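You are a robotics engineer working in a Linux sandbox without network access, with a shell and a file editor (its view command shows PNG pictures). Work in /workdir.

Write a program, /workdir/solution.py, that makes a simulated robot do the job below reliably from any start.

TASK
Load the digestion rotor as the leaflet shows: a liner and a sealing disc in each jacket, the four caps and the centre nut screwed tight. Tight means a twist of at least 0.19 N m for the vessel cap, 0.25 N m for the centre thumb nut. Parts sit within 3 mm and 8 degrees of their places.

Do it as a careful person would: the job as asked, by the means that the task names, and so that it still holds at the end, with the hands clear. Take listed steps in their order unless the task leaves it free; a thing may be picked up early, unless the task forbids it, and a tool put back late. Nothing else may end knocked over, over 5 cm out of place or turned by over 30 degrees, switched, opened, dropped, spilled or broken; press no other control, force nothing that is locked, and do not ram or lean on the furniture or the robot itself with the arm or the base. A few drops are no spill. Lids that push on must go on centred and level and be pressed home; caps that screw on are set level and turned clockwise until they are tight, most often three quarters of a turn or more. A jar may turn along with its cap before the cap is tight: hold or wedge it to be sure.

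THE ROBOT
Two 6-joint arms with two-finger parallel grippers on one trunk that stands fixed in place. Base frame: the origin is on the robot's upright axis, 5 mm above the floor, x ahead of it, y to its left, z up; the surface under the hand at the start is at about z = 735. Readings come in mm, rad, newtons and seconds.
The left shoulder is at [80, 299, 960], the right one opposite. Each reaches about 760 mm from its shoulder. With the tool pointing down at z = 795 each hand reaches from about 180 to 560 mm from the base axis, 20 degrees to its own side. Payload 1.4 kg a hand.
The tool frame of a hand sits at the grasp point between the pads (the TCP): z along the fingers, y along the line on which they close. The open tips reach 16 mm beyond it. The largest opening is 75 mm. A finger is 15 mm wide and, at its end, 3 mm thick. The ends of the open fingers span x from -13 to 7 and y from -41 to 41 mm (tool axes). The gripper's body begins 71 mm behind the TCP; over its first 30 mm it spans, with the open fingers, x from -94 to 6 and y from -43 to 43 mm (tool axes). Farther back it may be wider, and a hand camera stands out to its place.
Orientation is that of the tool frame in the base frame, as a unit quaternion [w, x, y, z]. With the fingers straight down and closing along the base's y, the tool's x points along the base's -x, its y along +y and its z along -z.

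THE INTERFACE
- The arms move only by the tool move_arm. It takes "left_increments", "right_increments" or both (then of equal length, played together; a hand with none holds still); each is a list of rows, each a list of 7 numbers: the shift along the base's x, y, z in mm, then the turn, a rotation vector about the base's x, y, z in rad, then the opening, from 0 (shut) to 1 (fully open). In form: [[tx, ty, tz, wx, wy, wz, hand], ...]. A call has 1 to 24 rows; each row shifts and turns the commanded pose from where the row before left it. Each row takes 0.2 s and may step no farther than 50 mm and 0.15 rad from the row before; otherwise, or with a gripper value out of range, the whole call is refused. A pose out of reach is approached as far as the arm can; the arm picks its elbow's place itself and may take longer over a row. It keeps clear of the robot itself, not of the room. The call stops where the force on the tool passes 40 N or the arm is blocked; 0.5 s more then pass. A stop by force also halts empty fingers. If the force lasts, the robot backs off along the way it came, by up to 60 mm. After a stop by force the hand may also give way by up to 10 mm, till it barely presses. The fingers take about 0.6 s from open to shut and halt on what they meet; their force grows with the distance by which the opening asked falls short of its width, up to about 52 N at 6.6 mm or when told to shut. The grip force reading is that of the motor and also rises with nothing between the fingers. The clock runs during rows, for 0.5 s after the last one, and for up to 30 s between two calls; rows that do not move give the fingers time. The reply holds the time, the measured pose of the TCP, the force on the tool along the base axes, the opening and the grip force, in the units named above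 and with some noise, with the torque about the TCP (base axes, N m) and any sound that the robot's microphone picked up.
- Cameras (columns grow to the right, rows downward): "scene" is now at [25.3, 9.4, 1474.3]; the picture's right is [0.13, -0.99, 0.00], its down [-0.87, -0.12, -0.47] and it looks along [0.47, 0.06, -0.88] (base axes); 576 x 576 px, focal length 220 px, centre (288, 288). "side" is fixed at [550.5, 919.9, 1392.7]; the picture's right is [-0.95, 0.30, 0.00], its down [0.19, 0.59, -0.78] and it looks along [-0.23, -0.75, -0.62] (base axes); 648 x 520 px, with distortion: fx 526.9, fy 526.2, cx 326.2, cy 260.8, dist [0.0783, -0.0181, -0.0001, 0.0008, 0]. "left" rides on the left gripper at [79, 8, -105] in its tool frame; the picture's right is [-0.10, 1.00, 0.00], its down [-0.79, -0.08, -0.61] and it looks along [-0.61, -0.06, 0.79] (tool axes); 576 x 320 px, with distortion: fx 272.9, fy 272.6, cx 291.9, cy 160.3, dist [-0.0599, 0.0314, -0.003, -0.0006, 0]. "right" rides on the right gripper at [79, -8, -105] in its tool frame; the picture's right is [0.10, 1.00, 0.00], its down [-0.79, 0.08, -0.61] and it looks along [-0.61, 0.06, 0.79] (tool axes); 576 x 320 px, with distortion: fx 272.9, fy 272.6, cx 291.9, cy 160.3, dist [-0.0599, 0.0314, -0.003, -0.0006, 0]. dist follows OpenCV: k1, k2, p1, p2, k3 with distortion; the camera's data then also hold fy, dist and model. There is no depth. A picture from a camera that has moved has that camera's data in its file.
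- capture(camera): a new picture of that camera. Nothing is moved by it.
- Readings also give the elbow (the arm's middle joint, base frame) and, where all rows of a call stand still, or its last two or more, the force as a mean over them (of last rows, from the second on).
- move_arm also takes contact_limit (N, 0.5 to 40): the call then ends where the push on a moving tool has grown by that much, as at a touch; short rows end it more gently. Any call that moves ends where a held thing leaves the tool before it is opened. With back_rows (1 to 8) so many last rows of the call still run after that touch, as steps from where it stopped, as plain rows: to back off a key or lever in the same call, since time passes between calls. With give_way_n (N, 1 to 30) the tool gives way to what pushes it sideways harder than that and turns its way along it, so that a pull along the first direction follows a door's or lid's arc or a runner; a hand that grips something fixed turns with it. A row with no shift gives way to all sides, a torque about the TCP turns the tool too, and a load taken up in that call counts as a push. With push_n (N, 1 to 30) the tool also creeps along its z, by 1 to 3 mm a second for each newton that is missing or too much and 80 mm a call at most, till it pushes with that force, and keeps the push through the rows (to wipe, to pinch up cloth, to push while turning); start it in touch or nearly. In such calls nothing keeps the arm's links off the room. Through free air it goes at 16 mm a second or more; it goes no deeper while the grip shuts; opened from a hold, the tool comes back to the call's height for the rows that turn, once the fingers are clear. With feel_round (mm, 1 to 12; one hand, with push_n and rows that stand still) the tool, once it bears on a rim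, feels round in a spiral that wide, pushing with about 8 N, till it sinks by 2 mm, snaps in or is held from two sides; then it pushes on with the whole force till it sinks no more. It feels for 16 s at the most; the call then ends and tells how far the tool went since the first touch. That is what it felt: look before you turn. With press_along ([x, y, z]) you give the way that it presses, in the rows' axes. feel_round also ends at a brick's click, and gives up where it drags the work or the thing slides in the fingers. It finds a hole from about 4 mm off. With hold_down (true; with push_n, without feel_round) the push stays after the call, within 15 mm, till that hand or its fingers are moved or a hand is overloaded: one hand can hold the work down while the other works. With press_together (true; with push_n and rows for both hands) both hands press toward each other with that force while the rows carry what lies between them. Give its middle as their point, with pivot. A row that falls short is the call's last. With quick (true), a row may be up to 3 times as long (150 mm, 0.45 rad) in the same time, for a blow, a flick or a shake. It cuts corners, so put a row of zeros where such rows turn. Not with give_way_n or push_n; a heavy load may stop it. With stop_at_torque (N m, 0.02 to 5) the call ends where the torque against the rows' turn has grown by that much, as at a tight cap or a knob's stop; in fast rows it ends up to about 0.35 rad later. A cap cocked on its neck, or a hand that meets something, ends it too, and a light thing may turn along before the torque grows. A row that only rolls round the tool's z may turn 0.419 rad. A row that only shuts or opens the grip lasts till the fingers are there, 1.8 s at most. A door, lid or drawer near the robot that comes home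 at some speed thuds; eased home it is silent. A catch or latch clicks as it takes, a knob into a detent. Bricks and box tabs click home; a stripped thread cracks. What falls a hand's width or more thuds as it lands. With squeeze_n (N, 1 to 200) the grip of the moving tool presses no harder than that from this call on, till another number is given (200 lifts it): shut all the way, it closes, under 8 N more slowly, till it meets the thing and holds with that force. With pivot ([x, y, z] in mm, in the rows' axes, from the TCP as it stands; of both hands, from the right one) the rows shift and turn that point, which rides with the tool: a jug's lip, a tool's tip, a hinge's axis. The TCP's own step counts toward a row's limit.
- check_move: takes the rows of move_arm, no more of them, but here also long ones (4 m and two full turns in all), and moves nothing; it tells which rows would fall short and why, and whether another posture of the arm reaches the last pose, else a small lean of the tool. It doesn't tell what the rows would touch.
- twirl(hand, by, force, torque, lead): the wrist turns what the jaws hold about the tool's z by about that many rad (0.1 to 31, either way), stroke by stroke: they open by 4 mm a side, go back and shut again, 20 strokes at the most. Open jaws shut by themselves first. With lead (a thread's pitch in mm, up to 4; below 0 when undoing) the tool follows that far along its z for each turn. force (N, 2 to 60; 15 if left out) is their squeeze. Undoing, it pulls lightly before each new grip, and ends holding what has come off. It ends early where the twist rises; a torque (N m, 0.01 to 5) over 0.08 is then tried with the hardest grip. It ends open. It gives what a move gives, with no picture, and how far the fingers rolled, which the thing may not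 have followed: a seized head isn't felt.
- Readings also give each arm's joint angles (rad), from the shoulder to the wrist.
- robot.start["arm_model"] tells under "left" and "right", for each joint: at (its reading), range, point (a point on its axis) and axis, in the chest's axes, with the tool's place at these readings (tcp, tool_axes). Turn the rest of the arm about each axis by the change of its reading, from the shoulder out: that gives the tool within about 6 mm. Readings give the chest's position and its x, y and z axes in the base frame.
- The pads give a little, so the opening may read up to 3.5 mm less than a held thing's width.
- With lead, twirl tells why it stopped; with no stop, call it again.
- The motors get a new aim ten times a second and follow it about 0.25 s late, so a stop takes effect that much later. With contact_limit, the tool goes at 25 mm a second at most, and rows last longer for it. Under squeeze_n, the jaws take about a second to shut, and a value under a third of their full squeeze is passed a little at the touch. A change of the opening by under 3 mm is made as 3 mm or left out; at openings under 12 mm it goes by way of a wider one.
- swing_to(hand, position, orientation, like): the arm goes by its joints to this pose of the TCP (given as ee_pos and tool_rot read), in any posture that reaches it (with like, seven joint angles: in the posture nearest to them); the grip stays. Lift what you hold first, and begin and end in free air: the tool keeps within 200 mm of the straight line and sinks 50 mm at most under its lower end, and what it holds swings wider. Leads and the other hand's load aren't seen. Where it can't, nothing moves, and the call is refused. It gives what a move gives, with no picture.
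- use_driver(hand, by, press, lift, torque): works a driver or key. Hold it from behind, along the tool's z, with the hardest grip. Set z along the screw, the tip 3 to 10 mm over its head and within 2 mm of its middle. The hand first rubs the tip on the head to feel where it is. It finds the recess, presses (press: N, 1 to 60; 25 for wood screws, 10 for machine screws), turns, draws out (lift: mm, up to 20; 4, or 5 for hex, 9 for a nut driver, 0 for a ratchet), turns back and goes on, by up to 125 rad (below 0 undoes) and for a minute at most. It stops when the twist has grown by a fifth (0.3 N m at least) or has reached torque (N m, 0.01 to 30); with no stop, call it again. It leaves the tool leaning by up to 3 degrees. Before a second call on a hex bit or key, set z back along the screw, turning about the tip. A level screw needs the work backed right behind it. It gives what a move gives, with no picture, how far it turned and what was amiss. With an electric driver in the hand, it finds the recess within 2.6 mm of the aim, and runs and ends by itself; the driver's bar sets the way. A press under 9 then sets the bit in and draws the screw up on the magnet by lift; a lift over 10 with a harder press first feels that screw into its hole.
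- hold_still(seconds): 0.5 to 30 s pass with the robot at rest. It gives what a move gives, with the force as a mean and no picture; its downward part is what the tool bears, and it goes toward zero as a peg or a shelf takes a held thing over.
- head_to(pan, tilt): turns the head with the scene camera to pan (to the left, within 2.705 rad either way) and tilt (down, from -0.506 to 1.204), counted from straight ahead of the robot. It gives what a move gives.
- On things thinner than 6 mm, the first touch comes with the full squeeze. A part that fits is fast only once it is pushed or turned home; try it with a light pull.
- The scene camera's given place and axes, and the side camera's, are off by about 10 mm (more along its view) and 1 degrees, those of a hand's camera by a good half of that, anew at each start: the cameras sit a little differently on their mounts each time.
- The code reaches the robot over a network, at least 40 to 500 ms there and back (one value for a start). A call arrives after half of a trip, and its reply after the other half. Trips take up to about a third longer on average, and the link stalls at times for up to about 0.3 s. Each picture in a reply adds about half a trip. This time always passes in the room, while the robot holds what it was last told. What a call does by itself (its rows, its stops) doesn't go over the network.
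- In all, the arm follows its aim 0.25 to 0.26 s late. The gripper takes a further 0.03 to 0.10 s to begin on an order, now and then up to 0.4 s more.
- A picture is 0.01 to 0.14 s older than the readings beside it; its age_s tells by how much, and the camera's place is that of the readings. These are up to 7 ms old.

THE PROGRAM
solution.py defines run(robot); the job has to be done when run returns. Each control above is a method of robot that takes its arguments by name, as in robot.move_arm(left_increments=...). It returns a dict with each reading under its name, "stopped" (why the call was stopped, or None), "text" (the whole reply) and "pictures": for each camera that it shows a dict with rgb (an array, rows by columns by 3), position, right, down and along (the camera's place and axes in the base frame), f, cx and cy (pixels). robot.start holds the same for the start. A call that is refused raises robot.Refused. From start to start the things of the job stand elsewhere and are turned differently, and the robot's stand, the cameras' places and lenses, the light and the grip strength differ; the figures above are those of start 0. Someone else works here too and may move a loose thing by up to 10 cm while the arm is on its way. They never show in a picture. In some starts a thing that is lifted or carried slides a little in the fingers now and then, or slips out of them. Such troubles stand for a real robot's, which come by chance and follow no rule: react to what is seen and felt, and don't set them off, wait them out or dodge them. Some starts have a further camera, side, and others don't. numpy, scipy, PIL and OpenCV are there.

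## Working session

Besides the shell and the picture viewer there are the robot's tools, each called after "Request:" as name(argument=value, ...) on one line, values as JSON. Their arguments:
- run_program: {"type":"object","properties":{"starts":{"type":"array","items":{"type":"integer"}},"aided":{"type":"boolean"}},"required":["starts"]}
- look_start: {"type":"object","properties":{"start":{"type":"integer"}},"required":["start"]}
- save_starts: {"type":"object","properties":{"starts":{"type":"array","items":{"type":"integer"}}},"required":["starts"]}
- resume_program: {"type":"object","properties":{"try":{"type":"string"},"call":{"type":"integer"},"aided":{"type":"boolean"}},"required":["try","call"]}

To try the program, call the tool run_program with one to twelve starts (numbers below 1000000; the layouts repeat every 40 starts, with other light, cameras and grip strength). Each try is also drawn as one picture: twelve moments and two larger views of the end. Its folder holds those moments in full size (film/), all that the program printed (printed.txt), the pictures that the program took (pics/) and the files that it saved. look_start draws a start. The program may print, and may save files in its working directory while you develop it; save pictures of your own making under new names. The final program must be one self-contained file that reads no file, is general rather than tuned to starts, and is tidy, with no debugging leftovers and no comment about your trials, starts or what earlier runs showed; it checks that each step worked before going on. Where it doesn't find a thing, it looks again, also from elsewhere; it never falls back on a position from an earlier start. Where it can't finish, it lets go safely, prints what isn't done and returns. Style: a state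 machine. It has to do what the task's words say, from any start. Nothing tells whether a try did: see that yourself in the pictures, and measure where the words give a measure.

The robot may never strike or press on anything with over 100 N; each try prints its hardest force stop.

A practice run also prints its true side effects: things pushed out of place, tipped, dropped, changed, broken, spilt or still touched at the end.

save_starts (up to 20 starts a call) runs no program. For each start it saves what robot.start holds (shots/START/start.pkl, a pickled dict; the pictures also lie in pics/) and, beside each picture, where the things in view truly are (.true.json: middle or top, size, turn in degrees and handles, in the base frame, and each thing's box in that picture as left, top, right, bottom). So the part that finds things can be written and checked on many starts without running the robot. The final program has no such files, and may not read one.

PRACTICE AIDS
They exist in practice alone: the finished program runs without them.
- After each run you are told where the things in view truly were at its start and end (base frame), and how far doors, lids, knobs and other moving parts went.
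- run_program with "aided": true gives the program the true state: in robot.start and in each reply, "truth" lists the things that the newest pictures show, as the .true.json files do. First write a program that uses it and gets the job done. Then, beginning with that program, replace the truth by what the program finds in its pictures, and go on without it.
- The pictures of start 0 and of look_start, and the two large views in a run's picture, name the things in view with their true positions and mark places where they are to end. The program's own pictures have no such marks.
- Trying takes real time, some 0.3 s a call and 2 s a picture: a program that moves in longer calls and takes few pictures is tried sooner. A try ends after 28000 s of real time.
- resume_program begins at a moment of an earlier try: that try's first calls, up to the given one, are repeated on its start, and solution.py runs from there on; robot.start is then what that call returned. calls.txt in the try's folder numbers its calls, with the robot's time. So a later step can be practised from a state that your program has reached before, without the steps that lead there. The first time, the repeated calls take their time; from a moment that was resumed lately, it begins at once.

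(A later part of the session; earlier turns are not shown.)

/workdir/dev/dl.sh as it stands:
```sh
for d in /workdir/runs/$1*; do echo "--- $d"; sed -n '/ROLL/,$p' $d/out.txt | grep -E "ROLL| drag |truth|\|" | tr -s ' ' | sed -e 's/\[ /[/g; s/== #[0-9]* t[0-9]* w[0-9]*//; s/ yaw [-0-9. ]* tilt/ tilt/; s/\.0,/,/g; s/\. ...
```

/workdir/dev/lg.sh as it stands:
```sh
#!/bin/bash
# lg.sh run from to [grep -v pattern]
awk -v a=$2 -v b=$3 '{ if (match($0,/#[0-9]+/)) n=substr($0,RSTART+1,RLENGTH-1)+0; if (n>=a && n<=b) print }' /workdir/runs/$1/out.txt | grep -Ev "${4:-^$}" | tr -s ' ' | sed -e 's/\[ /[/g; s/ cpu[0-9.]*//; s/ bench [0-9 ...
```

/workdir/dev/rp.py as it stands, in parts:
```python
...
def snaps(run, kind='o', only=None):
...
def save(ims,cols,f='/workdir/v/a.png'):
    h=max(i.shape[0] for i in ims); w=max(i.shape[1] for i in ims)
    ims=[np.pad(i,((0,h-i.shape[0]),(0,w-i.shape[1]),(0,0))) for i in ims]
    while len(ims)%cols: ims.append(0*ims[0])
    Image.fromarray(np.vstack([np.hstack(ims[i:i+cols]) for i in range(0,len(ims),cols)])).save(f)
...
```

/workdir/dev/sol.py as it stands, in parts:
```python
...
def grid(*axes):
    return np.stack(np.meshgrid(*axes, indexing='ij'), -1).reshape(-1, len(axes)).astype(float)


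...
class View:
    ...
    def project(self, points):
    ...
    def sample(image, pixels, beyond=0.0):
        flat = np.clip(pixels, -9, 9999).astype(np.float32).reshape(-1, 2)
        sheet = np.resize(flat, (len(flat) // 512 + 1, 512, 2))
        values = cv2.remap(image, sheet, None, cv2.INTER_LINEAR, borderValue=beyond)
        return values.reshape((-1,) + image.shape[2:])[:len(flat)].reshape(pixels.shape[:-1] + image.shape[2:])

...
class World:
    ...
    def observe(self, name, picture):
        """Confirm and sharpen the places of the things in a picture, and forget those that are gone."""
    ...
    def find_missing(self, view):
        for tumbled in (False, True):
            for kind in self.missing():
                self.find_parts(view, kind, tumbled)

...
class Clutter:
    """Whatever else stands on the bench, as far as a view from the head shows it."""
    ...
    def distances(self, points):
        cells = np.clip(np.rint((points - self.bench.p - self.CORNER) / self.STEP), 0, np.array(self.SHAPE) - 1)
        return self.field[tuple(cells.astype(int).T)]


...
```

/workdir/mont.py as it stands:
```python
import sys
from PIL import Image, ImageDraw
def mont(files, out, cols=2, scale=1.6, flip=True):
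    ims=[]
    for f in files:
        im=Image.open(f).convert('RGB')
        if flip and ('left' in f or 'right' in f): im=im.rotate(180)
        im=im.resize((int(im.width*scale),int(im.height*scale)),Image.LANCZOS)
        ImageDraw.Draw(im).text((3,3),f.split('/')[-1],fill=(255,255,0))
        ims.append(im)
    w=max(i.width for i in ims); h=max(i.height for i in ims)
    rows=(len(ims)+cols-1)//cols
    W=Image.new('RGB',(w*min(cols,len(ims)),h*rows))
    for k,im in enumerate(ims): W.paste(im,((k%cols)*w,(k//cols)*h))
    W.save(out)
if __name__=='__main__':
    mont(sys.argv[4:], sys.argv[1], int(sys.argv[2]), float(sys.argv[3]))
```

Request:
run_program(starts=[84,89,54,101,88,97,116,91], aided=true)

```text
start 84: the program ran to its end; ended at 1437 s after 947 calls; force stops 0; side effects: none; picture: runs/027_start84/film.png
truly, at the start (base frame, mm): pressure jacket middle [303.0, 433.0, 779.0], turned 6.0 degrees; sample liner middle [522.0, 442.0, 775.0], turned -99.0 degrees; sealing disc middle [458.0, 168.0, 748.0], turned -117.0 degrees; pressure jacket middle [417.0, 413.0, 779.0], turned 76.0 degrees; sample liner middle [342.0, 265.0, 775.0], turned -74.0 degrees; sealing disc middle [399.0, 226.0, 748.0], turned 78.0 degrees; pressure jacket middle [273.0, 238.0, 779.0], turned -72.0 degrees; sample liner middle [299.0, 333.0, 775.0], turned -150.0 degrees; sealing disc middle [385.0, -189.0, 748.0], turned 31.0 degrees; pressure jacket middle [619.0, 225.0, 779.0], turned -70.0 degrees; sample liner middle [609.0, 63.0, 775.0], turned -89.0 degrees; sealing disc middle [267.0, -294.0, 748.0], turned -2.0 degrees; rotor shield middle [513.0, -255.0, 751.0], turned -173.0 degrees; vessel cap middle [539.0, -409.0, 758.0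], turned -165.0 degrees; vessel cap middle [300.0, -162.0, 758.0], turned -166.0 degrees; vessel cap middle [428.0, -457.0, 758.0], turned -91.0 degrees
truly, at the end (base frame, mm): pressure jacket middle [468.0, -37.0, 795.0], turned -110.0 degrees; sample liner middle [417.0, 61.0, 809.0], turned -173.0 degrees; sealing disc middle [467.0, -37.0, 845.0], turned -146.0 degrees; pressure jacket middle [417.0, 61.0, 795.0], turned 10.0 degrees; sample liner middle [394.0, -13.0, 809.0], turned -54.0 degrees; sealing disc middle [416.0, 61.0, 845.0], turned 37.0 degrees; pressure jacket middle [491.0, 37.0, 795.0], turned -49.0 degrees; sample liner middle [491.0, 37.0, 809.0], turned 169.0 degrees; sealing disc middle [394.0, -12.0, 845.0], turned 35.0 degrees; pressure jacket middle [393.0, -13.0, 795.0], turned -49.0 degrees; sample liner middle [467.0, -37.0, 809.0], turned -180.0 degrees; sealing disc middle [491.0, 37.0, 845.0], turned -27.0 degrees; rotor shield middle [443.0, 12.0, 876.0], turned -108.0 degrees; vessel cap middle [491.0, 37.0, 844.0], turned -100.0 degrees; vessel cap middle [417.0, 61.0, 843.0], turned -149.0 degrees; vessel cap middle [468.0, -37.0, 844.0], turned -89.0 degrees
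t1437 w2368 n947 [4, 4, 4, 4, 1, 1] 5 survey1 search2 choose23 inspec5 approa21 grasp21 carry20 align28 insert27 releas18 check18 set_do3 screw5 finish1 report1

start 89: the program ran to its end; ended at 446 s after 269 calls; force stops 0; side effects: none; picture: runs/027_start89/film.png
truly, at the start (base frame, mm): pressure jacket middle [268.0, -118.0, 780.0], turned 82.0 degrees; sample liner middle [427.0, 164.0, 776.0], turned -45.0 degrees; sealing disc middle [272.0, 146.0, 749.0], turned 133.0 degrees; pressure jacket middle [246.0, 313.0, 780.0], turned -81.0 degrees; sample liner middle [593.0, 450.0, 776.0], turned 72.0 degrees; sealing disc middle [259.0, -197.0, 749.0], turned -72.0 degrees; pressure jacket middle [390.0, 363.0, 780.0], turned -159.0 degrees; sample liner middle [578.0, 152.0, 776.0], turned -77.0 degrees; sealing disc middle [195.0, -20.0, 749.0], turned -103.0 degrees; pressure jacket middle [583.0, 358.0, 780.0], turned -144.0 degrees; sample liner middle [338.0, 185.0, 776.0], turned -2.0 degrees; sealing disc middle [270.0, -261.0, 749.0], turned 120.0 degrees; rotor shield middle [630.0, -178.0, 752.0], turned 98.0 degrees; vessel cap middle [381.0, -171.0, 759.0], turned -71.0 degrees; vessel cap middle [474.0, -408.0, 759.0], turned -71.0 degrees; vessel cap middle [560.0, -28.0, 759.0], turned 160.0 degrees
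truly, at the end (base frame, mm): pressure jacket middle [379.0, 57.0, 796.0], turned 85.0 degrees; sample liner middle [379.0, 57.0, 810.0], turned -67.0 degrees; sealing disc middle [272.0, 146.0, 749.0], turned 133.0 degrees; pressure jacket middle [452.0, -25.0, 796.0], turned -155.0 degrees; sample liner middle [374.0, -20.0, 810.0], turned 78.0 degrees; sealing disc middle [259.0, -197.0, 749.0], turned -72.0 degrees; pressure jacket middle [457.0, 53.0, 796.0], turned 146.0 degrees; sample liner middle [457.0, 53.0, 810.0], turned -168.0 degrees; sealing disc middle [195.0, -20.0, 749.0], turned -103.0 degrees; pressure jacket middle [374.0, -20.0, 796.0], turned -93.0 degrees; sample liner middle [338.0, 185.0, 776.0], turned -2.0 degrees; sealing disc middle [270.0, -261.0, 749.0], turned 120.0 degrees; rotor shield middle [630.0, -178.0, 752.0], turned 98.0 degrees; vessel cap middle [381.0, -171.0, 759.0], turned -71.0 degrees; vessel cap middle [474.0, -408.0, 759.0], turned -71.0 degrees; vessel cap middle [560.0, -28.0, 759.0], turned 160.0 degrees
t446 w564 n269 [4, 3, 0, 0, 0, 0] 0 survey1 search5 choose14 inspec5 approa9 grasp9 recove1 carry7 align7 insert7 releas7 check7 set_do1 finish1 report1

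start 54: the program ran to its end; ended at 1184 s after 704 calls; force stops 0; side effects: none; picture: runs/027_start54/film.png
truly, at the start (base frame, mm): pressure jacket middle [585.0, 198.0, 790.0], turned -91.0 degrees; sample liner middle [508.0, 561.0, 786.0], turned 107.0 degrees; sealing disc middle [322.0, 392.0, 759.0], turned -142.0 degrees; pressure jacket middle [264.0, 122.0, 790.0], turned 89.0 degrees; sample liner middle [285.0, 560.0, 786.0], turned -176.0 degrees; sealing disc middle [227.0, 200.0, 759.0], turned -156.0 degrees; pressure jacket middle [189.0, 465.0, 790.0], turned -177.0 degrees; sample liner middle [327.0, 489.0, 786.0], turned 74.0 degrees; sealing disc middle [222.0, 285.0, 759.0], turned -96.0 degrees; pressure jacket middle [380.0, 313.0, 790.0], turned 114.0 degrees; sample liner middle [520.0, 477.0, 786.0], turned 70.0 degrees; sealing disc middle [563.0, 263.0, 759.0], turned 26.0 degrees; rotor shield middle [465.0, -51.0, 762.0], turned -83.0 degrees; vessel cap middle [482.0, -213.0, 769.0], turned 172.0 degrees; vessel cap middle [708.0, -129.0, 769.0], turned 39.0 degrees; vessel cap middle [348.0, -130.0, 769.0], turned 116.0 degrees
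truly, at the end (base frame, mm): pressure jacket middle [407.0, 110.0, 806.0], turned -18.0 degrees; sample liner middle [387.0, 185.0, 820.0], turned 43.0 degrees; sealing disc middle [387.0, 184.0, 856.0], turned 168.0 degrees; pressure jacket middle [482.0, 129.0, 806.0], turned 102.0 degrees; sample liner middle [407.0, 110.0, 820.0], turned 48.0 degrees; sealing disc middle [462.0, 205.0, 856.0], turned -56.0 degrees; pressure jacket middle [463.0, 204.0, 806.0], turned 162.0 degrees; sample liner middle [463.0, 205.0, 820.0], turned 57.0 degrees; sealing disc middle [407.0, 110.0, 856.0], turned -141.0 degrees; pressure jacket middle [387.0, 185.0, 806.0], turned 103.0 degrees; sample liner middle [482.0, 129.0, 820.0], turned 34.0 degrees; sealing disc middle [483.0, 129.0, 856.0], turned -10.0 degrees; rotor shield middle [435.0, 157.0, 886.0], turned -18.0 degrees; vessel cap middle [407.0, 110.0, 854.0], turned -152.0 degrees; vessel cap middle [463.0, 204.0, 854.0], turned 148.0 degrees; vessel cap middle [482.0, 129.0, 854.0], turned 158.0 degrees
t1184 w2039 n704 [4, 4, 4, 4, 1, 1] 5 survey1 search1 choose20 inspec4 approa19 grasp19 carry18 align19 insert19 releas18 check18 screw5 set_do1 finish1 report1

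start 101: the program ran to its end; ended at 1238 s after 743 calls; force stops 0; side effects: none; picture: runs/027_start101/film.png
truly, at the start (base frame, mm): pressure jacket middle [302.0, 213.0, 771.0], turned -86.0 degrees; sample liner middle [375.0, 240.0, 767.0], turned 13.0 degrees; sealing disc middle [183.0, -153.0, 740.0], turned 47.0 degrees; pressure jacket middle [534.0, 404.0, 771.0], turned 2.0 degrees; sample liner middle [372.0, 146.0, 767.0], turned 170.0 degrees; sealing disc middle [242.0, 35.0, 740.0], turned -72.0 degrees; pressure jacket middle [268.0, 141.0, 771.0], turned 48.0 degrees; sample liner middle [563.0, 28.0, 767.0], turned -147.0 degrees; sealing disc middle [516.0, -115.0, 740.0], turned -2.0 degrees; pressure jacket middle [276.0, 308.0, 771.0], turned -169.0 degrees; sample liner middle [289.0, 421.0, 767.0], turned 96.0 degrees; sealing disc middle [243.0, 224.0, 740.0], turned -100.0 degrees; rotor shield middle [405.0, -220.0, 743.0], turned -90.0 degrees; vessel cap middle [562.0, -350.0, 750.0], turned 14.0 degrees; vessel cap middle [261.0, -235.0, 750.0], turned 65.0 degrees; vessel cap middle [551.0, -208.0, 750.0], turned 170.0 degrees
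truly, at the end (base frame, mm): pressure jacket middle [352.0, 23.0, 787.0], turned -91.0 degrees; sample liner middle [433.0, -53.0, 801.0], turned -45.0 degrees; sealing disc middle [433.0, -53.0, 837.0], turned -37.0 degrees; pressure jacket middle [432.0, -53.0, 787.0], turned -31.0 degrees; sample liner middle [353.0, 23.0, 801.0], turned 154.0 degrees; sealing disc middle [431.0, 25.0, 837.0], turned -122.0 degrees; pressure jacket middle [355.0, -55.0, 787.0], turned 30.0 degrees; sample liner middle [355.0, -55.0, 801.0], turned -172.0 degrees; sealing disc middle [354.0, -55.0, 837.0], turned 9.0 degrees; pressure jacket middle [430.0, 25.0, 787.0], turned -151.0 degrees; sample liner middle [431.0, 25.0, 801.0], turned 75.0 degrees; sealing disc middle [352.0, 24.0, 837.0], turned -65.0 degrees; rotor shield middle [392.0, -15.0, 868.0], turned -105.0 degrees; vessel cap middle [432.0, -53.0, 835.0], turned 3.0 degrees; vessel cap middle [352.0, 23.0, 835.0], turned 101.0 degrees; vessel cap middle [430.0, 25.0, 835.0], turned -171.0 degrees
t1238 w2047 n743 [4, 4, 4, 4, 1, 1] 5 survey1 search1 choose20 inspec4 approa19 grasp19 carry19 align19 insert19 releas19 check19 screw5 finish1 report1

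start 88: the program ran to its end; ended at 952 s after 580 calls; force stops 0; side effects: mw jacket on the floor; picture: runs/027_start88/film.png
truly, at the start (base frame, mm): pressure jacket middle [347.0, 135.0, 782.0], turned -33.0 degrees; sample liner middle [652.0, 400.0, 778.0], turned -144.0 degrees; sealing disc middle [461.0, 112.0, 751.0], turned -130.0 degrees; pressure jacket middle [559.0, 176.0, 782.0], turned -6.0 degrees; sample liner middle [471.0, 354.0, 778.0], turned 22.0 degrees; sealing disc middle [370.0, -38.0, 751.0], turned 49.0 degrees; pressure jacket middle [543.0, 415.0, 782.0], turned 155.0 degrees; sample liner middle [493.0, 209.0, 778.0], turned -97.0 degrees; sealing disc middle [718.0, -20.0, 751.0], turned -170.0 degrees; pressure jacket middle [534.0, 341.0, 782.0], turned 173.0 degrees; sample liner middle [558.0, 94.0, 778.0], turned -169.0 degrees; sealing disc middle [370.0, 226.0, 751.0], turned 177.0 degrees; rotor shield middle [744.0, -241.0, 754.0], turned 21.0 degrees; vessel cap middle [560.0, -341.0, 761.0], turned -49.0 degrees; vessel cap middle [541.0, -552.0, 761.0], turned -128.0 degrees; vessel cap middle [396.0, -335.0, 761.0], turned 160.0 degrees
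truly, at the end (base frame, mm): pressure jacket middle [580.0, -96.0, 798.0], turned 27.0 degrees; sample liner middle [652.0, 400.0, 778.0], turned -144.0 degrees; sealing disc middle [461.0, 112.0, 751.0], turned -130.0 degrees; pressure jacket middle [502.0, -92.0, 798.0], turned 27.0 degrees; sample liner middle [471.0, 354.0, 778.0], turned 22.0 degrees; sealing disc middle [394.0, -42.0, 751.0], turned 57.0 degrees; pressure jacket middle [853.0, 101.0, 21.0], turned 50.0 degrees; sample liner middle [493.0, 209.0, 778.0], turned -97.0 degrees; sealing disc middle [718.0, -20.0, 751.0], turned -170.0 degrees; pressure jacket middle [506.0, -14.0, 798.0], turned 146.0 degrees; sample liner middle [558.0, 94.0, 778.0], turned -169.0 degrees; sealing disc middle [370.0, 226.0, 751.0], turned 177.0 degrees; rotor shield middle [744.0, -241.0, 754.0], turned 21.0 degrees; vessel cap middle [560.0, -341.0, 761.0], turned -49.0 degrees; vessel cap middle [541.0, -552.0, 761.0], turned -128.0 degrees; vessel cap middle [397.0, -335.0, 761.0], turned 160.0 degrees
t952 w1033 n580 [3, 0, 0, 0, 0, 0] 0 survey1 search9 choose17 inspec4 approa8 grasp8 carry7 align13 insert10 releas3 check3 recove2 set_do4 finish1 report1

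start 97: the program ran to its end; ended at 886 s after 567 calls; force stops 0; side effects: none; picture: runs/027_start97/film.png
truly, at the start (base frame, mm): pressure jacket middle [228.0, 206.0, 779.0], turned -48.0 degrees; sample liner middle [503.0, 506.0, 775.0], turned -160.0 degrees; sealing disc middle [218.0, 491.0, 748.0], turned -113.0 degrees; pressure jacket middle [200.0, 332.0, 779.0], turned -143.0 degrees; sample liner middle [542.0, 399.0, 775.0], turned -146.0 degrees; sealing disc middle [300.0, 38.0, 748.0], turned 13.0 degrees; pressure jacket middle [379.0, 600.0, 779.0], turned -103.0 degrees; sample liner middle [211.0, 368.0, 755.0], turned -88.0 degrees; sealing disc middle [275.0, 130.0, 748.0], turned 89.0 degrees; pressure jacket middle [278.0, 625.0, 779.0], turned -63.0 degrees; sample liner middle [274.0, 402.0, 775.0], turned 159.0 degrees; sealing disc middle [181.0, 271.0, 748.0], turned 7.0 degrees; rotor shield middle [484.0, -79.0, 751.0], turned -167.0 degrees; vessel cap middle [334.0, -103.0, 758.0], turned -133.0 degrees; vessel cap middle [380.0, -368.0, 758.0], turned 137.0 degrees; vessel cap middle [497.0, -242.0, 758.0], turned -81.0 degrees
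truly, at the end (base frame, mm): pressure jacket middle [448.0, 191.0, 795.0], turned -22.0 degrees; sample liner middle [458.0, 114.0, 809.0], turned 145.0 degrees; sealing disc middle [371.0, 181.0, 845.0], turned 120.0 degrees; pressure jacket middle [382.0, 103.0, 795.0], turned 98.0 degrees; sample liner middle [371.0, 181.0, 809.0], turned -167.0 degrees; sealing disc middle [382.0, 103.0, 845.0], turned 6.0 degrees; pressure jacket middle [371.0, 180.0, 795.0], turned 160.0 degrees; sample liner middle [381.0, 103.0, 809.0], turned -63.0 degrees; sealing disc middle [458.0, 114.0, 845.0], turned 134.0 degrees; pressure jacket middle [459.0, 113.0, 795.0], turned -143.0 degrees; sample liner middle [449.0, 191.0, 809.0], turned 153.0 degrees; sealing disc middle [181.0, 271.0, 748.0], turned 7.0 degrees; rotor shield middle [484.0, -79.0, 751.0], turned -167.0 degrees; vessel cap middle [334.0, -103.0, 758.0], turned -133.0 degrees; vessel cap middle [380.0, -368.0, 758.0], turned 137.0 degrees; vessel cap middle [497.0, -242.0, 758.0], turned -81.0 degrees
t886 w1014 n567 [4, 4, 3, 0, 0, 0] 0 survey1 search3 choose15 inspec4 approa12 grasp12 carry11 align15 insert15 releas11 check11 set_do1 finish1 report1

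start 116: the program ran to its end; ended at 664 s after 339 calls; force stops 0; side effects: mw liner on the floor; picture: runs/027_start116/film.png
truly, at the start (base frame, mm): pressure jacket middle [263.0, 627.0, 779.0], turned 2.0 degrees; sample liner middle [606.0, 389.0, 775.0], turned -174.0 degrees; sealing disc middle [254.0, 290.0, 748.0], turned -121.0 degrees; pressure jacket middle [320.0, 405.0, 779.0], turned -156.0 degrees; sample liner middle [596.0, 463.0, 775.0], turned 22.0 degrees; sealing disc middle [291.0, 507.0, 748.0], turned 131.0 degrees; pressure jacket middle [355.0, 520.0, 779.0], turned 168.0 degrees; sample liner middle [564.0, 718.0, 775.0], turned -160.0 degrees; sealing disc middle [415.0, 362.0, 748.0], turned -63.0 degrees; pressure jacket middle [316.0, 302.0, 779.0], turned -151.0 degrees; sample liner middle [225.0, 461.0, 775.0], turned -56.0 degrees; sealing disc middle [340.0, 199.0, 748.0], turned 38.0 degrees; rotor shield middle [543.0, 6.0, 751.0], turned 103.0 degrees; vessel cap middle [769.0, -43.0, 758.0], turned -68.0 degrees; vessel cap middle [314.0, 116.0, 758.0], turned 65.0 degrees; vessel cap middle [371.0, 19.0, 758.0], turned -138.0 degrees
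truly, at the end (base frame, mm): pressure jacket middle [527.0, 269.0, 795.0], turned -19.0 degrees; sample liner middle [451.0, 253.0, 809.0], turned 156.0 degrees; sealing disc middle [254.0, 290.0, 748.0], turned -121.0 degrees; pressure jacket middle [543.0, 193.0, 795.0], turned 162.0 degrees; sample liner middle [467.0, 176.0, 809.0], turned 52.0 degrees; sealing disc middle [291.0, 507.0, 748.0], turned 131.0 degrees; pressure jacket middle [451.0, 253.0, 795.0], turned 101.0 degrees; sample liner middle [434.0, -89.0, 15.0], turned 141.0 degrees; sealing disc middle [415.0, 362.0, 748.0], turned -63.0 degrees; pressure jacket middle [467.0, 176.0, 795.0], turned -78.0 degrees; sample liner middle [543.0, 192.0, 809.0], turned -117.0 degrees; sealing disc middle [340.0, 199.0, 748.0], turned 38.0 degrees; rotor shield middle [543.0, 6.0, 751.0], turned 103.0 degrees; vessel cap middle [769.0, -43.0, 758.0], turned -68.0 degrees; vessel cap middle [314.0, 116.0, 758.0], turned 65.0 degrees; vessel cap middle [371.0, 19.0, 758.0], turned -138.0 degrees
t664 w801 n339 [4, 3, 0, 0, 0, 0] 0 survey1 search8 choose26 inspec4 approa15 grasp8 carry7 align7 insert7 releas7 check7 set_do1 recove4 drag3 finish1 report1

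start 91: the program ran to its end; ended at 1545 s after 1014 calls; force stops 0; side effects: none; picture: runs/027_start91/film.png
truly, at the start (base frame, mm): pressure jacket middle [365.0, 91.0, 772.0], turned -17.0 degrees; sample liner middle [470.0, 210.0, 768.0], turned -67.0 degrees; sealing disc middle [468.0, 146.0, 741.0], turned 36.0 degrees; pressure jacket middle [568.0, 305.0, 772.0], turned 162.0 degrees; sample liner middle [730.0, 55.0, 768.0], turned -112.0 degrees; sealing disc middle [753.0, 197.0, 741.0], turned -103.0 degrees; pressure jacket middle [544.0, 118.0, 772.0], turned 151.0 degrees; sample liner middle [577.0, 403.0, 768.0], turned 6.0 degrees; sealing disc middle [336.0, -169.0, 741.0], turned -173.0 degrees; pressure jacket middle [473.0, 366.0, 772.0], turned 96.0 degrees; sample liner middle [541.0, 235.0, 768.0], turned -9.0 degrees; sealing disc middle [478.0, 280.0, 741.0], turned 24.0 degrees; rotor shield middle [497.0, -235.0, 744.0], turned -111.0 degrees; vessel cap middle [655.0, -285.0, 751.0], turned 48.0 degrees; vessel cap middle [541.0, -523.0, 751.0], turned -177.0 degrees; vessel cap middle [740.0, -210.0, 751.0], turned -18.0 degrees
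truly, at the end (base frame, mm): pressure jacket middle [543.0, 23.0, 788.0], turned -42.0 degrees; sample liner middle [605.0, -68.0, 802.0], turned -121.0 degrees; sealing disc middle [528.0, -54.0, 838.0], turned 7.0 degrees; pressure jacket middle [529.0, -54.0, 788.0], turned 137.0 degrees; sample liner middle [620.0, 8.0, 802.0], turned -136.0 degrees; sealing disc middle [620.0, 8.0, 838.0], turned -145.0 degrees; pressure jacket middle [605.0, -68.0, 788.0], turned -163.0 degrees; sample liner middle [543.0, 23.0, 802.0], turned -50.0 degrees; sealing disc middle [605.0, -68.0, 838.0], turned -90.0 degrees; pressure jacket middle [620.0, 8.0, 788.0], turned 18.0 degrees; sample liner middle [528.0, -54.0, 802.0], turned -46.0 degrees; sealing disc middle [543.0, 24.0, 838.0], turned -1.0 degrees; rotor shield middle [574.0, -22.0, 869.0], turned -126.0 degrees; vessel cap middle [605.0, -68.0, 836.0], turned 92.0 degrees; vessel cap middle [529.0, -54.0, 836.0], turned -127.0 degrees; vessel cap middle [620.0, 8.0, 836.0], turned 33.0 degrees
t1544 w2583 n1014 [4, 4, 4, 4, 1, 1] 5 survey1 search2 choose23 inspec4 approa21 grasp20 carry18 align19 insert19 releas18 check18 set_do2 screw5 finish1 report1
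```

```bash
cd /workdir; python dev/sm.py '027*' | cut -c1-1100
```

```text
027_start101  SEARCH13 J J J J L L L L D D D D277:gcair(T z5.3 l4.5) D C318:gcairS(18.82) C385:gcairS(18.87) C452:gcairS(19.01) C538:gcairS(18.91) S N641:gcairS(37.84) finish
027_start116  SEARCH14 J J J J L L L L175:g[down] SEARCH190 L194: L198: SEARCH203 L218: SEARCH221 L241: SEARCH244 L264: SEARCH267 L315: <a row fell short>[REC316] L319: drag <a row fell short>[REC325] drag <a row fell short>[REC329] drag <stopped in row 7 (left hand): the arm was blocked (arm near the>[REC333] SEARCH336 SEARCH337 finish <Not done: 1 x liner not in place, 4 x sealing disc not in place, 4 x cap not in place, 1 x>
027_start54  SEARCH14 J J J J L L L L D D D D C275:gcairS(18.94) C352:gcaiairS(18.79) C434:gcairS(18.97) C504:g[down] C519:gcairS(18.95) S N616:gcairS(37.88) finish
027_start84  SEARCH14 SEARCH30 J J65:gcaiaiaiaiaiaiai[down] J J J L L L L309:g[down] L D D D D C437:gcairS(18.95) C503:gcairS(18.85) C568:gcairS(18.91) C687:gcairS(18.82) S778:gcaiaiair N821:gca(HF)[down] N840:gcairS(40.29) finish
027_start88  SEARCH14 SEARCH15 J SEARCH51 J58:g <DROP5>[REC66] SEARCH69 SEARCH75 J80:gcaiaiaiaiacaiacaiacai[down] SEARCH179 J J284:g[down] J303:g[down] <DROP4>[REC310] SEARCH313 J388:g[down] J SEARCH438 SEARCH507 finish <Not done: 1 x jacket not in place, 4 x liner not in place, 4 x sealing disc not in place, >
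027_start89  SEARCH14 J31:g <DROP6>[REC37] SEARCH40 J J J J142:g[down] J L L L SEARCH251 SEARCH266 SEARCH267 finish <Not done: 1 x liner not in place, 4 x sealing disc not in place, 4 x cap not in place, 1 x>
027_start91  SEARCH14 J J J J L L L158:g[down] L L208:g[down] L D D282: SEARCH287 D D D C354:gcairS(18.96) C443:gcairS(18.82) C529:gcairS(18.87) C664:gcairS(19.08) S N871:gcaiairS(37.88) finish
027_start97  SEARCH14 J J J J194:gcaiaiaiair L251:gcaiair L L L319:g[down] L D D D SEARCH424 SEARCH495 finish <Not done: 1 x sealing disc not in place, 4 x cap not in place, 1 x shield not in place, 1 >
```

```bash
cd /workdir && W=150 dev/lg.sh 027_start116 175 206 "look scene"
```

```text
 truth [467.0, 176.0, 809.0] [-5. 3.4 1.4] yaw 52.0 18.0 tilt 0
== #175 t287 w371 approach liner 13 [579. 719.8 737.6] left cost 5.1 tilt 0.90 yaw 0.65 [250. -105. 737.7]
 #176 move l n24 t296 p [567.1 716.9 952.6] e [1.2 -0.1 99. ] [0 19 -433 414 -1 8] F [-12 -10 -3] Tz 0.05 gap 53.4
 #177 move l n4 t298 p [566. 717.2 852.6] e [0.1 0.2 -1.1] [1 9 -18 16 -2 6] F [2 0 0] Tz 0.08 gap 53.4
 #178 look left rotor [502.9 218.8] 1.765 l85
 truth [564.0, 718.0, 775.0] [-13.8 -0.9 1.4] yaw -160.0 12.4 tilt 0
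== #178 t298 w379 grasp liner 13 [577.8 718.9 737.6] left cost 5.1 tilt 0.90 yaw 0.65 [250. -105. 737.7]
 #179 move l n6 t300 p [564.6 715.9 814. ] e [0.8 -1.5 2.4] [-2 -9 10 -5 -1 5] F [7 5 1] Tz -0.01 gap 53.4
 #180 look left rotor [502.9 218.8] 1.765 !l[578. 719.] GONE l
 #181 move l n2 t302 p [564.7 716. 813.5] e [0.9 -1.4 1.9] [-2 -9 15 -13 -1 5] F [3 2 0] Tz 0.0 gap 32.0
 #182 move l n6 t304 p [562.2 713.8 848.6] e [-2.5 -2.1 -5.1] [0 -4 23 -10 0 0] F [0 -1 -4] Tz 0.03 gap 32.0
== #182 t304 w386 set_down liner 13 [575.1 715.9 772.4] left cost 5.1 tilt 0.90 yaw 0.65 [250. -105. 737.7]
 #183 move l n24 t310 p [586.7 148.6 1033.4] e [333.6 244.7 186.9] [811 54 -823 658 72 60] F [0 0 -1] Tz 0.01 gap 32.0
 #184 move l n24 t316 p [253.9 -92.9 848.1] e [0.9 3.2 1.7] [9 -11 5 11 -10 1] F [0 -1 2] Tz 0.0 gap 32.0
 #185 look left rotor [502.9 218.8] 1.765 c99 l84
 held [0.3 -0. -1.7] lean 1.4 sup 0.85
 truth [250.0, -93.0, 809.0] [-1.4 5.9 0.9] yaw 87.0 12.2 tilt 1
 #186 move l n7 t318 p [253.9 -95.2 811. ] e [1.4 3.8 -1.2] [8 -4 5 7 -3 -2] F [0 0 3] Tz 0.01 gap 32.0
 #187 move l n2 t320 p [254.2 -95.1 811.3] e [1.8 3.9 -0.9] [9 -4 5 7 -3 -2] F [1 -2 -1] Tz 0.01 gap 53.1
 | heard: thud
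 #188 move l n5 t321 p [254. -93.8 852.8] e [-0.3 0.5 -0.4] [0 -1 5 -6 1 -1] F [-1 1 -6] Tz -0.02 gap 53.1
 | heard: thud
 #189 look left rotor [502.9 218.8] 1.765 c99 !l[251. -101.]
== #189 t321 w409 choose
== #190 t321 w410 search liner 13 [251.1 -100.7 737.7] left cost 5.1 tilt 0.90 yaw 0.65 [250. -105. 737.7]
 #191 move l n24 t328 p [300.8 490.8 1033.9] e [71.1 -22.9 -24.8] [-218 44 74 -182 -26 -19] F [-1 0 -6] Tz -0.08 gap 53.1
 #192 move l n4 t330 p [229.8 512.5 1060. ] e [0.2 -1.2 1.3] [-1 -5 -1 2 -5 -2] F [1 1 -4] Tz -0.02 gap 53.1
 found sealing disc[420. 359. 0.] s1.00 lean0 missing []
== #193 t330 w417 choose
== #194 t330 w419 approach liner 13 [251.1 -100.7 737.7] left cost 0.1 tilt 0.30 yaw -1.05 
 #195 move l n24 t338 p [331.7 -33.9 894.1] e [76.8 61.1 31.4] [227 -81 2 65 -7 -6] F [0 0 1] Tz -0.07 gap 53.1
 #196 move l n4 t339 p [256.6 -92.5 864.5] e [1.8 2.5 1.7] [6 -1 -7 15 -1 -2] F [-2 5 0] Tz -0.09 gap 53.1
 #197 look left rotor [503.4 218.8] 1.761 s88 c100 n78 !l[251. -101.]
 found liner[316. -358. 16.] s0.78 lean90 missing []
== #197 t339 w426 choose
== #198 t339 w432 approach liner 13 [315.9 -357.9 753.7] right cost 12.0 tilt -0.49 yaw -1.19 [460. -120. 737.7]
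 #199 move l n24 t350 p [311.9 471.5 1041.5] e [82.3 -42.2 -17.1] [-301 106 -30 -71 2 14] F [6 2 3] Tz 0.03 gap 53.1
 #200 move l n5 t351 p [231.4 513.2 1060.4] e [1.8 -0.5 1.7] [-5 2 -8 4 0 10] F [2 1 1] Tz 0.06 gap 53.1
 #201 move r n11 t354 p [348.4 -426.4 803.5] e [-1.8 -1.1 -1.3] [-4 -2 8 -8 -4 6] F [-5 4 2] Tz 0.03 gap 53.1
 #202 look right rotor [503.3 218.7] 1.761 !l[316. -358.] GONE l
 found missing ['liner']
== #202 t354 w443 choose
== #203 t354 w445 search liner 13 [315.5 -357.7 16. ] right cost 12.0 tilt -0.49 yaw -1.19 [460. -120. 737.7]
 #204 move r n11 t359 p [230.7 -512. 1058. ] e [1.1 1.7 -0.7] [3 -3 6 -3 5 -3] F [4 -2 2] Tz -0.05 gap 53.1
 found liner[422. -776. 16.] s0.77 lean90 missing []
 #206 move r n24 t366 p [482.7 -648.4 912.6] e [1.9 -1.1 2.9] [1 5 -20 6 0 -1] F [4 -3 2] Tz 0.03 gap 74.9
```

```bash
cd /workdir && ls runs/027_start116 runs/027_start116/pics | head -30; python mont.py v/a.png 2 1 $(ls runs/027_start116/pics/*scene.png | head -1) runs/027_start116/v0185.jpg 2>&1 | tail -1
```

```text
runs/027_start116:
calls.txt
clutter.npy
film
film.png
moves.pkl
out.txt
pics
printed.txt
snaps.pkl
solution.py
v0003.jpg
v0006.jpg
v0008.jpg
v0012.jpg
v0014.jpg
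v0016.jpg
v0018.jpg
v0019.jpg
v0021.jpg
v0023.jpg
v0025.jpg
v0029.jpg
v0034.jpg
v0040.jpg
v0041.jpg
v0043.jpg
v0045.jpg
v0047.jpg
v0051.jpg
```

View /workdir/v/a.png

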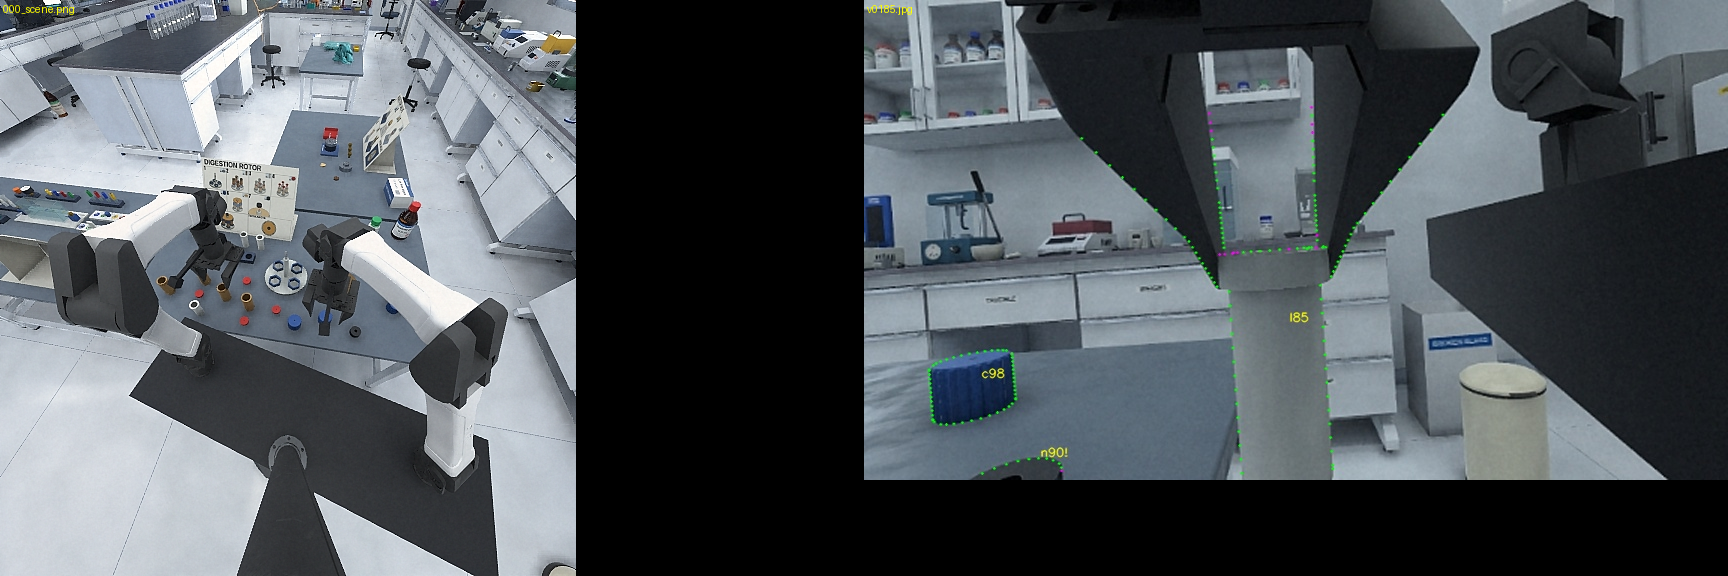

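```bash
cd /workdir/dev && cat > b1.py <<'EOF'
from rp import *
ims=[]
for run in sys.argv[1:]:
    for n,j,e in snaps(run,'o'):
        if e[0]=='scene': break
    W=j.world; v=W.observe(e[0],e[1]); W.find_missing(v); c=Clutter(W,v)
    cells=grid(np.arange(1000,60,-3.),np.arange(960,-960,-3.),[W.bench.p[2]]).reshape(-1,640,3)
    im=v.sample(v.rgb,v.project(cells)).clip(0,255); d=c.distances(cells.reshape(-1,3)).reshape(-1,640)
    edge=(d<0)^ndimage.binary_erosion(d<0); im[edge]=(255,0,255)
    h=v.sample(v.hidden,v.project(cells))>.5; im[h^ndimage.binary_erosion(h)]=(0,255,0)
    ims.append(im.astype(np.uint8))
save(ims,2)
EOF
python b1.py 027_start116 027_start88 027_start89 027_start97 027_start54 027_start91
```

```text
(no output)
```

View /workdir/v/a.png

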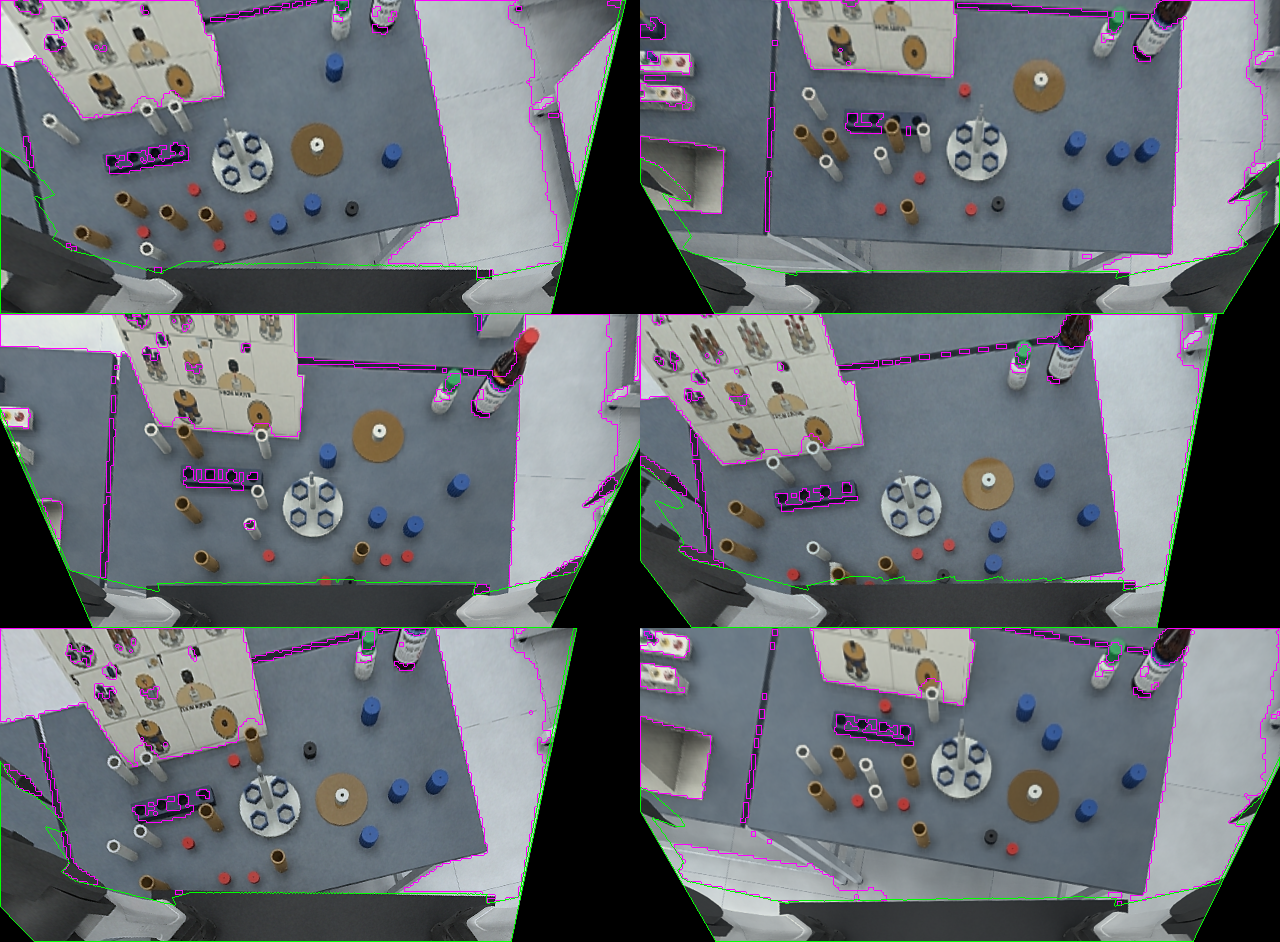

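```bash
cd /workdir && grep -E "== .* (set_down|approach)|found |heard" runs/027_start88/out.txt | tr -s ' ' | sed 's/ t[0-9]* w[0-9]*//; s/ cpu.*//' | uniq | cut -c1-140 | head -32; W=150 dev/lg.sh 027_start88 309 312; echo; W=200 dev/lg.sh 027_start89 250 268 "move|truth"; echo;  W=200 dev/lg.sh 027_start97 423 432 "move|truth"
```

```text
 found shield[ 739. -234. 0.] s0.96 lean0 jacket[560. 185. 0.] s1.00 lean0 jacket[345. 143. -0.] s0.97 lean0 jacket[536. 353. -0.] s1.00 lea
 found liner[660. 403. -0.] s1.00 lean0 missing []
== #23 approach jacket 3 [545. 342.3 731. ] left cost 0.1 tilt 0.50 yaw -0.26 
 found liner[665. 400. -0.] s1.00 lean0 missing []
== #58 approach jacket 2 [355.4 133.7 734. ] right cost 0.0 tilt 0.40 yaw 0.65 
 found jacket[384. 81. 19.] s0.97 lean90 missing []
 found cap[ 544. -556. -0.] s1.00 lean0 missing []
== #80 approach jacket 4 [555.2 416.2 734.6] left cost 5.9 tilt 0.70 yaw 0.00 
== #172 set_down jacket 4 [511.8 -92.7 772. ] left cost 5.9 tilt 0.70 yaw -0.13 
 | heard: thud, thud
 found missing ['jacket']
== #254 approach jacket 1 [568.2 173.7 737. ] left cost 6.0 tilt 0.70 yaw -0.65 
== #284 approach jacket 2 [383.7 82.4 756.5] right cost 4.4 tilt -0.10 yaw 2.04 [310. 45. 737.1]
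== #296 set_down jacket 2 [381. 82.2 790.9] right cost 4.4 tilt -0.10 yaw 2.04 [310. 45. 737.1]
== #303 approach jacket 2 [320.6 76.7 755.9] right cost 0.2 tilt 0.79 yaw 1.31 [ 355. -225. 737.4]
== #309 set_down jacket 2 [315.6 72.1 791.4] right cost 0.2 tilt 0.79 yaw 1.31 [ 355. -225. 737.4]
 found jacket[338. 28. 20.] s1.00 lean90 missing ['jacket']
 found missing ['jacket']
 found jacket[790. 132. 20.] s0.82 lean90 missing []
 found missing ['jacket']
== #388 approach jacket 2 [338. 27.1 756.7] right cost 5.7 tilt 0.49 yaw 1.68 [ 280. -165. 737.5]
== #397 set_down jacket 2 [333.2 25.7 792.9] right cost 5.7 tilt 0.49 yaw 1.68 [ 280. -165. 737.5]
== #405 approach jacket 2 [ 276.4 -166. 737.4] right cost 6.6 tilt 0.60 yaw 1.57 
 found missing ['jacket']
 #309 move r n6 t509 p [289.1 1.9 805.9] e [-4.6 -4.5 -3.7] [-1 -1 11 10 2 -1] F [1 0 -5] Tz 0.01 gap 37.2
== #309 t509 w591 set_down jacket 2 [315.6 72.1 791.4] right cost 0.2 tilt 0.79 yaw 1.31 [355. -225. 737.4]
 #310 move r n22 t511 p [291.8 3.1 911.9] e [-55.9 221.4 65.4] [122 -745 552 -1065 961 -357] F [0 0 0] Tz 0.01 gap 0.0
 | stopped in row 4 (right hand): the held thing left the tool; the commanded pose is now the measured one
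A move did not go through: stopped in row 4 (right hand): the held thing left the tool; the commanded pose is now the measured one
== #310 t511 w593 recover jacket 2 [318.3 75.1 897.4] right cost 0.2 tilt 0.79 yaw 1.31 [355. -225. 737.4]
 #311 move r n2 t513 p [291.4 2.2 911.4] e [-0.4 -1. -0.4] [-1 -1 0 6 0 0] F [0 -1 -1] Tz 0.01 gap 46.6
 #312 move r n5 t514 p [291.9 1.4 953.7] e [0.7 -0. 1.8] [-2 1 -9 10 1 1] F [-1 1 -3] Tz 0.0 gap 46.6
== #312 t514 w595 choose

 #250 look left rotor [416.4 13.1] -1.638 r93 s95 j86 j96 j99 j97 c97 c94 d68 l100 n73
 SEATED liner True -0.1 -0.0 -0.4 lean 0.7 sup 1.00
== #250 t399 w508 choose
 #251 look scene rotor [416.9 13.3] -1.639 r90 s98 j82 j88 j95 j95 c100 c100 c99 c99 d98 d100 d99 l90 !n[208. -63.] GONE n
== #251 t399 w510 search liner 13 [458.7 49.6 769.3] left cost 1.4 tilt 0.60 yaw -1.83 
 #254 look scene rotor [417.2 13.4] -1.640 r90 s99 j90 j86 j94 j93 c100 c100 c100 c99 d100 d100 d99 l89
 found centre nut[839. -556. 0.] s0.83 lean0 missing []
 #257 look right rotor [417.2 13.4] -1.640 !n[839. -556.] GONE n
 #259 look right rotor [417.3 13.8] -1.642 r84 s94 j85 j84 j90 c99 d100
 found missing ['centre nut']
 #261 look right rotor [416.7 13.7] -1.646 r89 j95 j86 j95 j91 d92
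 found missing ['centre nut']
 #263 look right rotor [416.6 13.7] -1.647 r99 j99 d100
 found missing ['centre nut']
 #265 look right rotor [416.7 13.2] -1.648 r91 j96 c100 d100 d96
 found centre nut[191. -91. -0.] s0.83 lean0 missing []
== #265 t430 w538 choose
 #266 look scene rotor [416.7 13.3] -1.648 s100 d100 l90 !r[417. 13.] !j[-39. -39.] !j[-39. 39.]
== #266 t430 w543 search liner 13 [458.7 49.3 771.7] left cost 1.4 tilt 0.60 yaw -1.83 
== #266 t430 w543 choose
 #267 look scene rotor [416.7 13.3] -1.648 s100 d100 l89 !r[417. 13.] !j[-39. -39.] !j[-39. 39.]
== #267 t430 w550 search liner 13 [458.7 49.3 771.7] left cost 1.4 tilt 0.60 yaw -1.83 
== #267 t430 w550 choose
 #268 look scene rotor [416.7 13.3] -1.648 s100 d98 l89 !r[417. 13.] !j[-39. -39.] !j[-39. 39.]
== #268 t430 w558 finish liner 13 [458.7 49.3 771.7] left cost 1.4 tilt 0.60 yaw -1.83 

 #423 look left rotor [407.6 147.8] 1.712 r88 s99 j90 j85 j89 j86 c99 c100 d94
 SEATED disc True -0.1 0.2 -0.2 lean 1.3 sup 0.94
== #423 t667 w798 choose
 #424 look scene rotor [407.6 148.4] 1.716 r85 s98 j96 j82 j85 c98 c99 c96 c99
== #424 t667 w800 search sealing disc 9 [363.5 181.4 837.1] left cost 0.1 tilt 0.30 yaw -0.65 
 #426 look scene rotor [407.6 148.4] 1.715 r88 s97 j97 j88 j99 j87 c99 c99 c97 c100
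 found missing ['sealing disc']
 #428 look left rotor [407.5 148.4] 1.713 r91 j93 j94 j89
 found missing ['sealing disc']
 #430 look left rotor [407.7 148.4] 1.713 r90 j92 j81 n93
 found missing ['sealing disc']
 #432 look left rotor [407.6 148.4] 1.713 r90 j94 j91 j86 c100 c100 n89
 found missing ['sealing disc']
```

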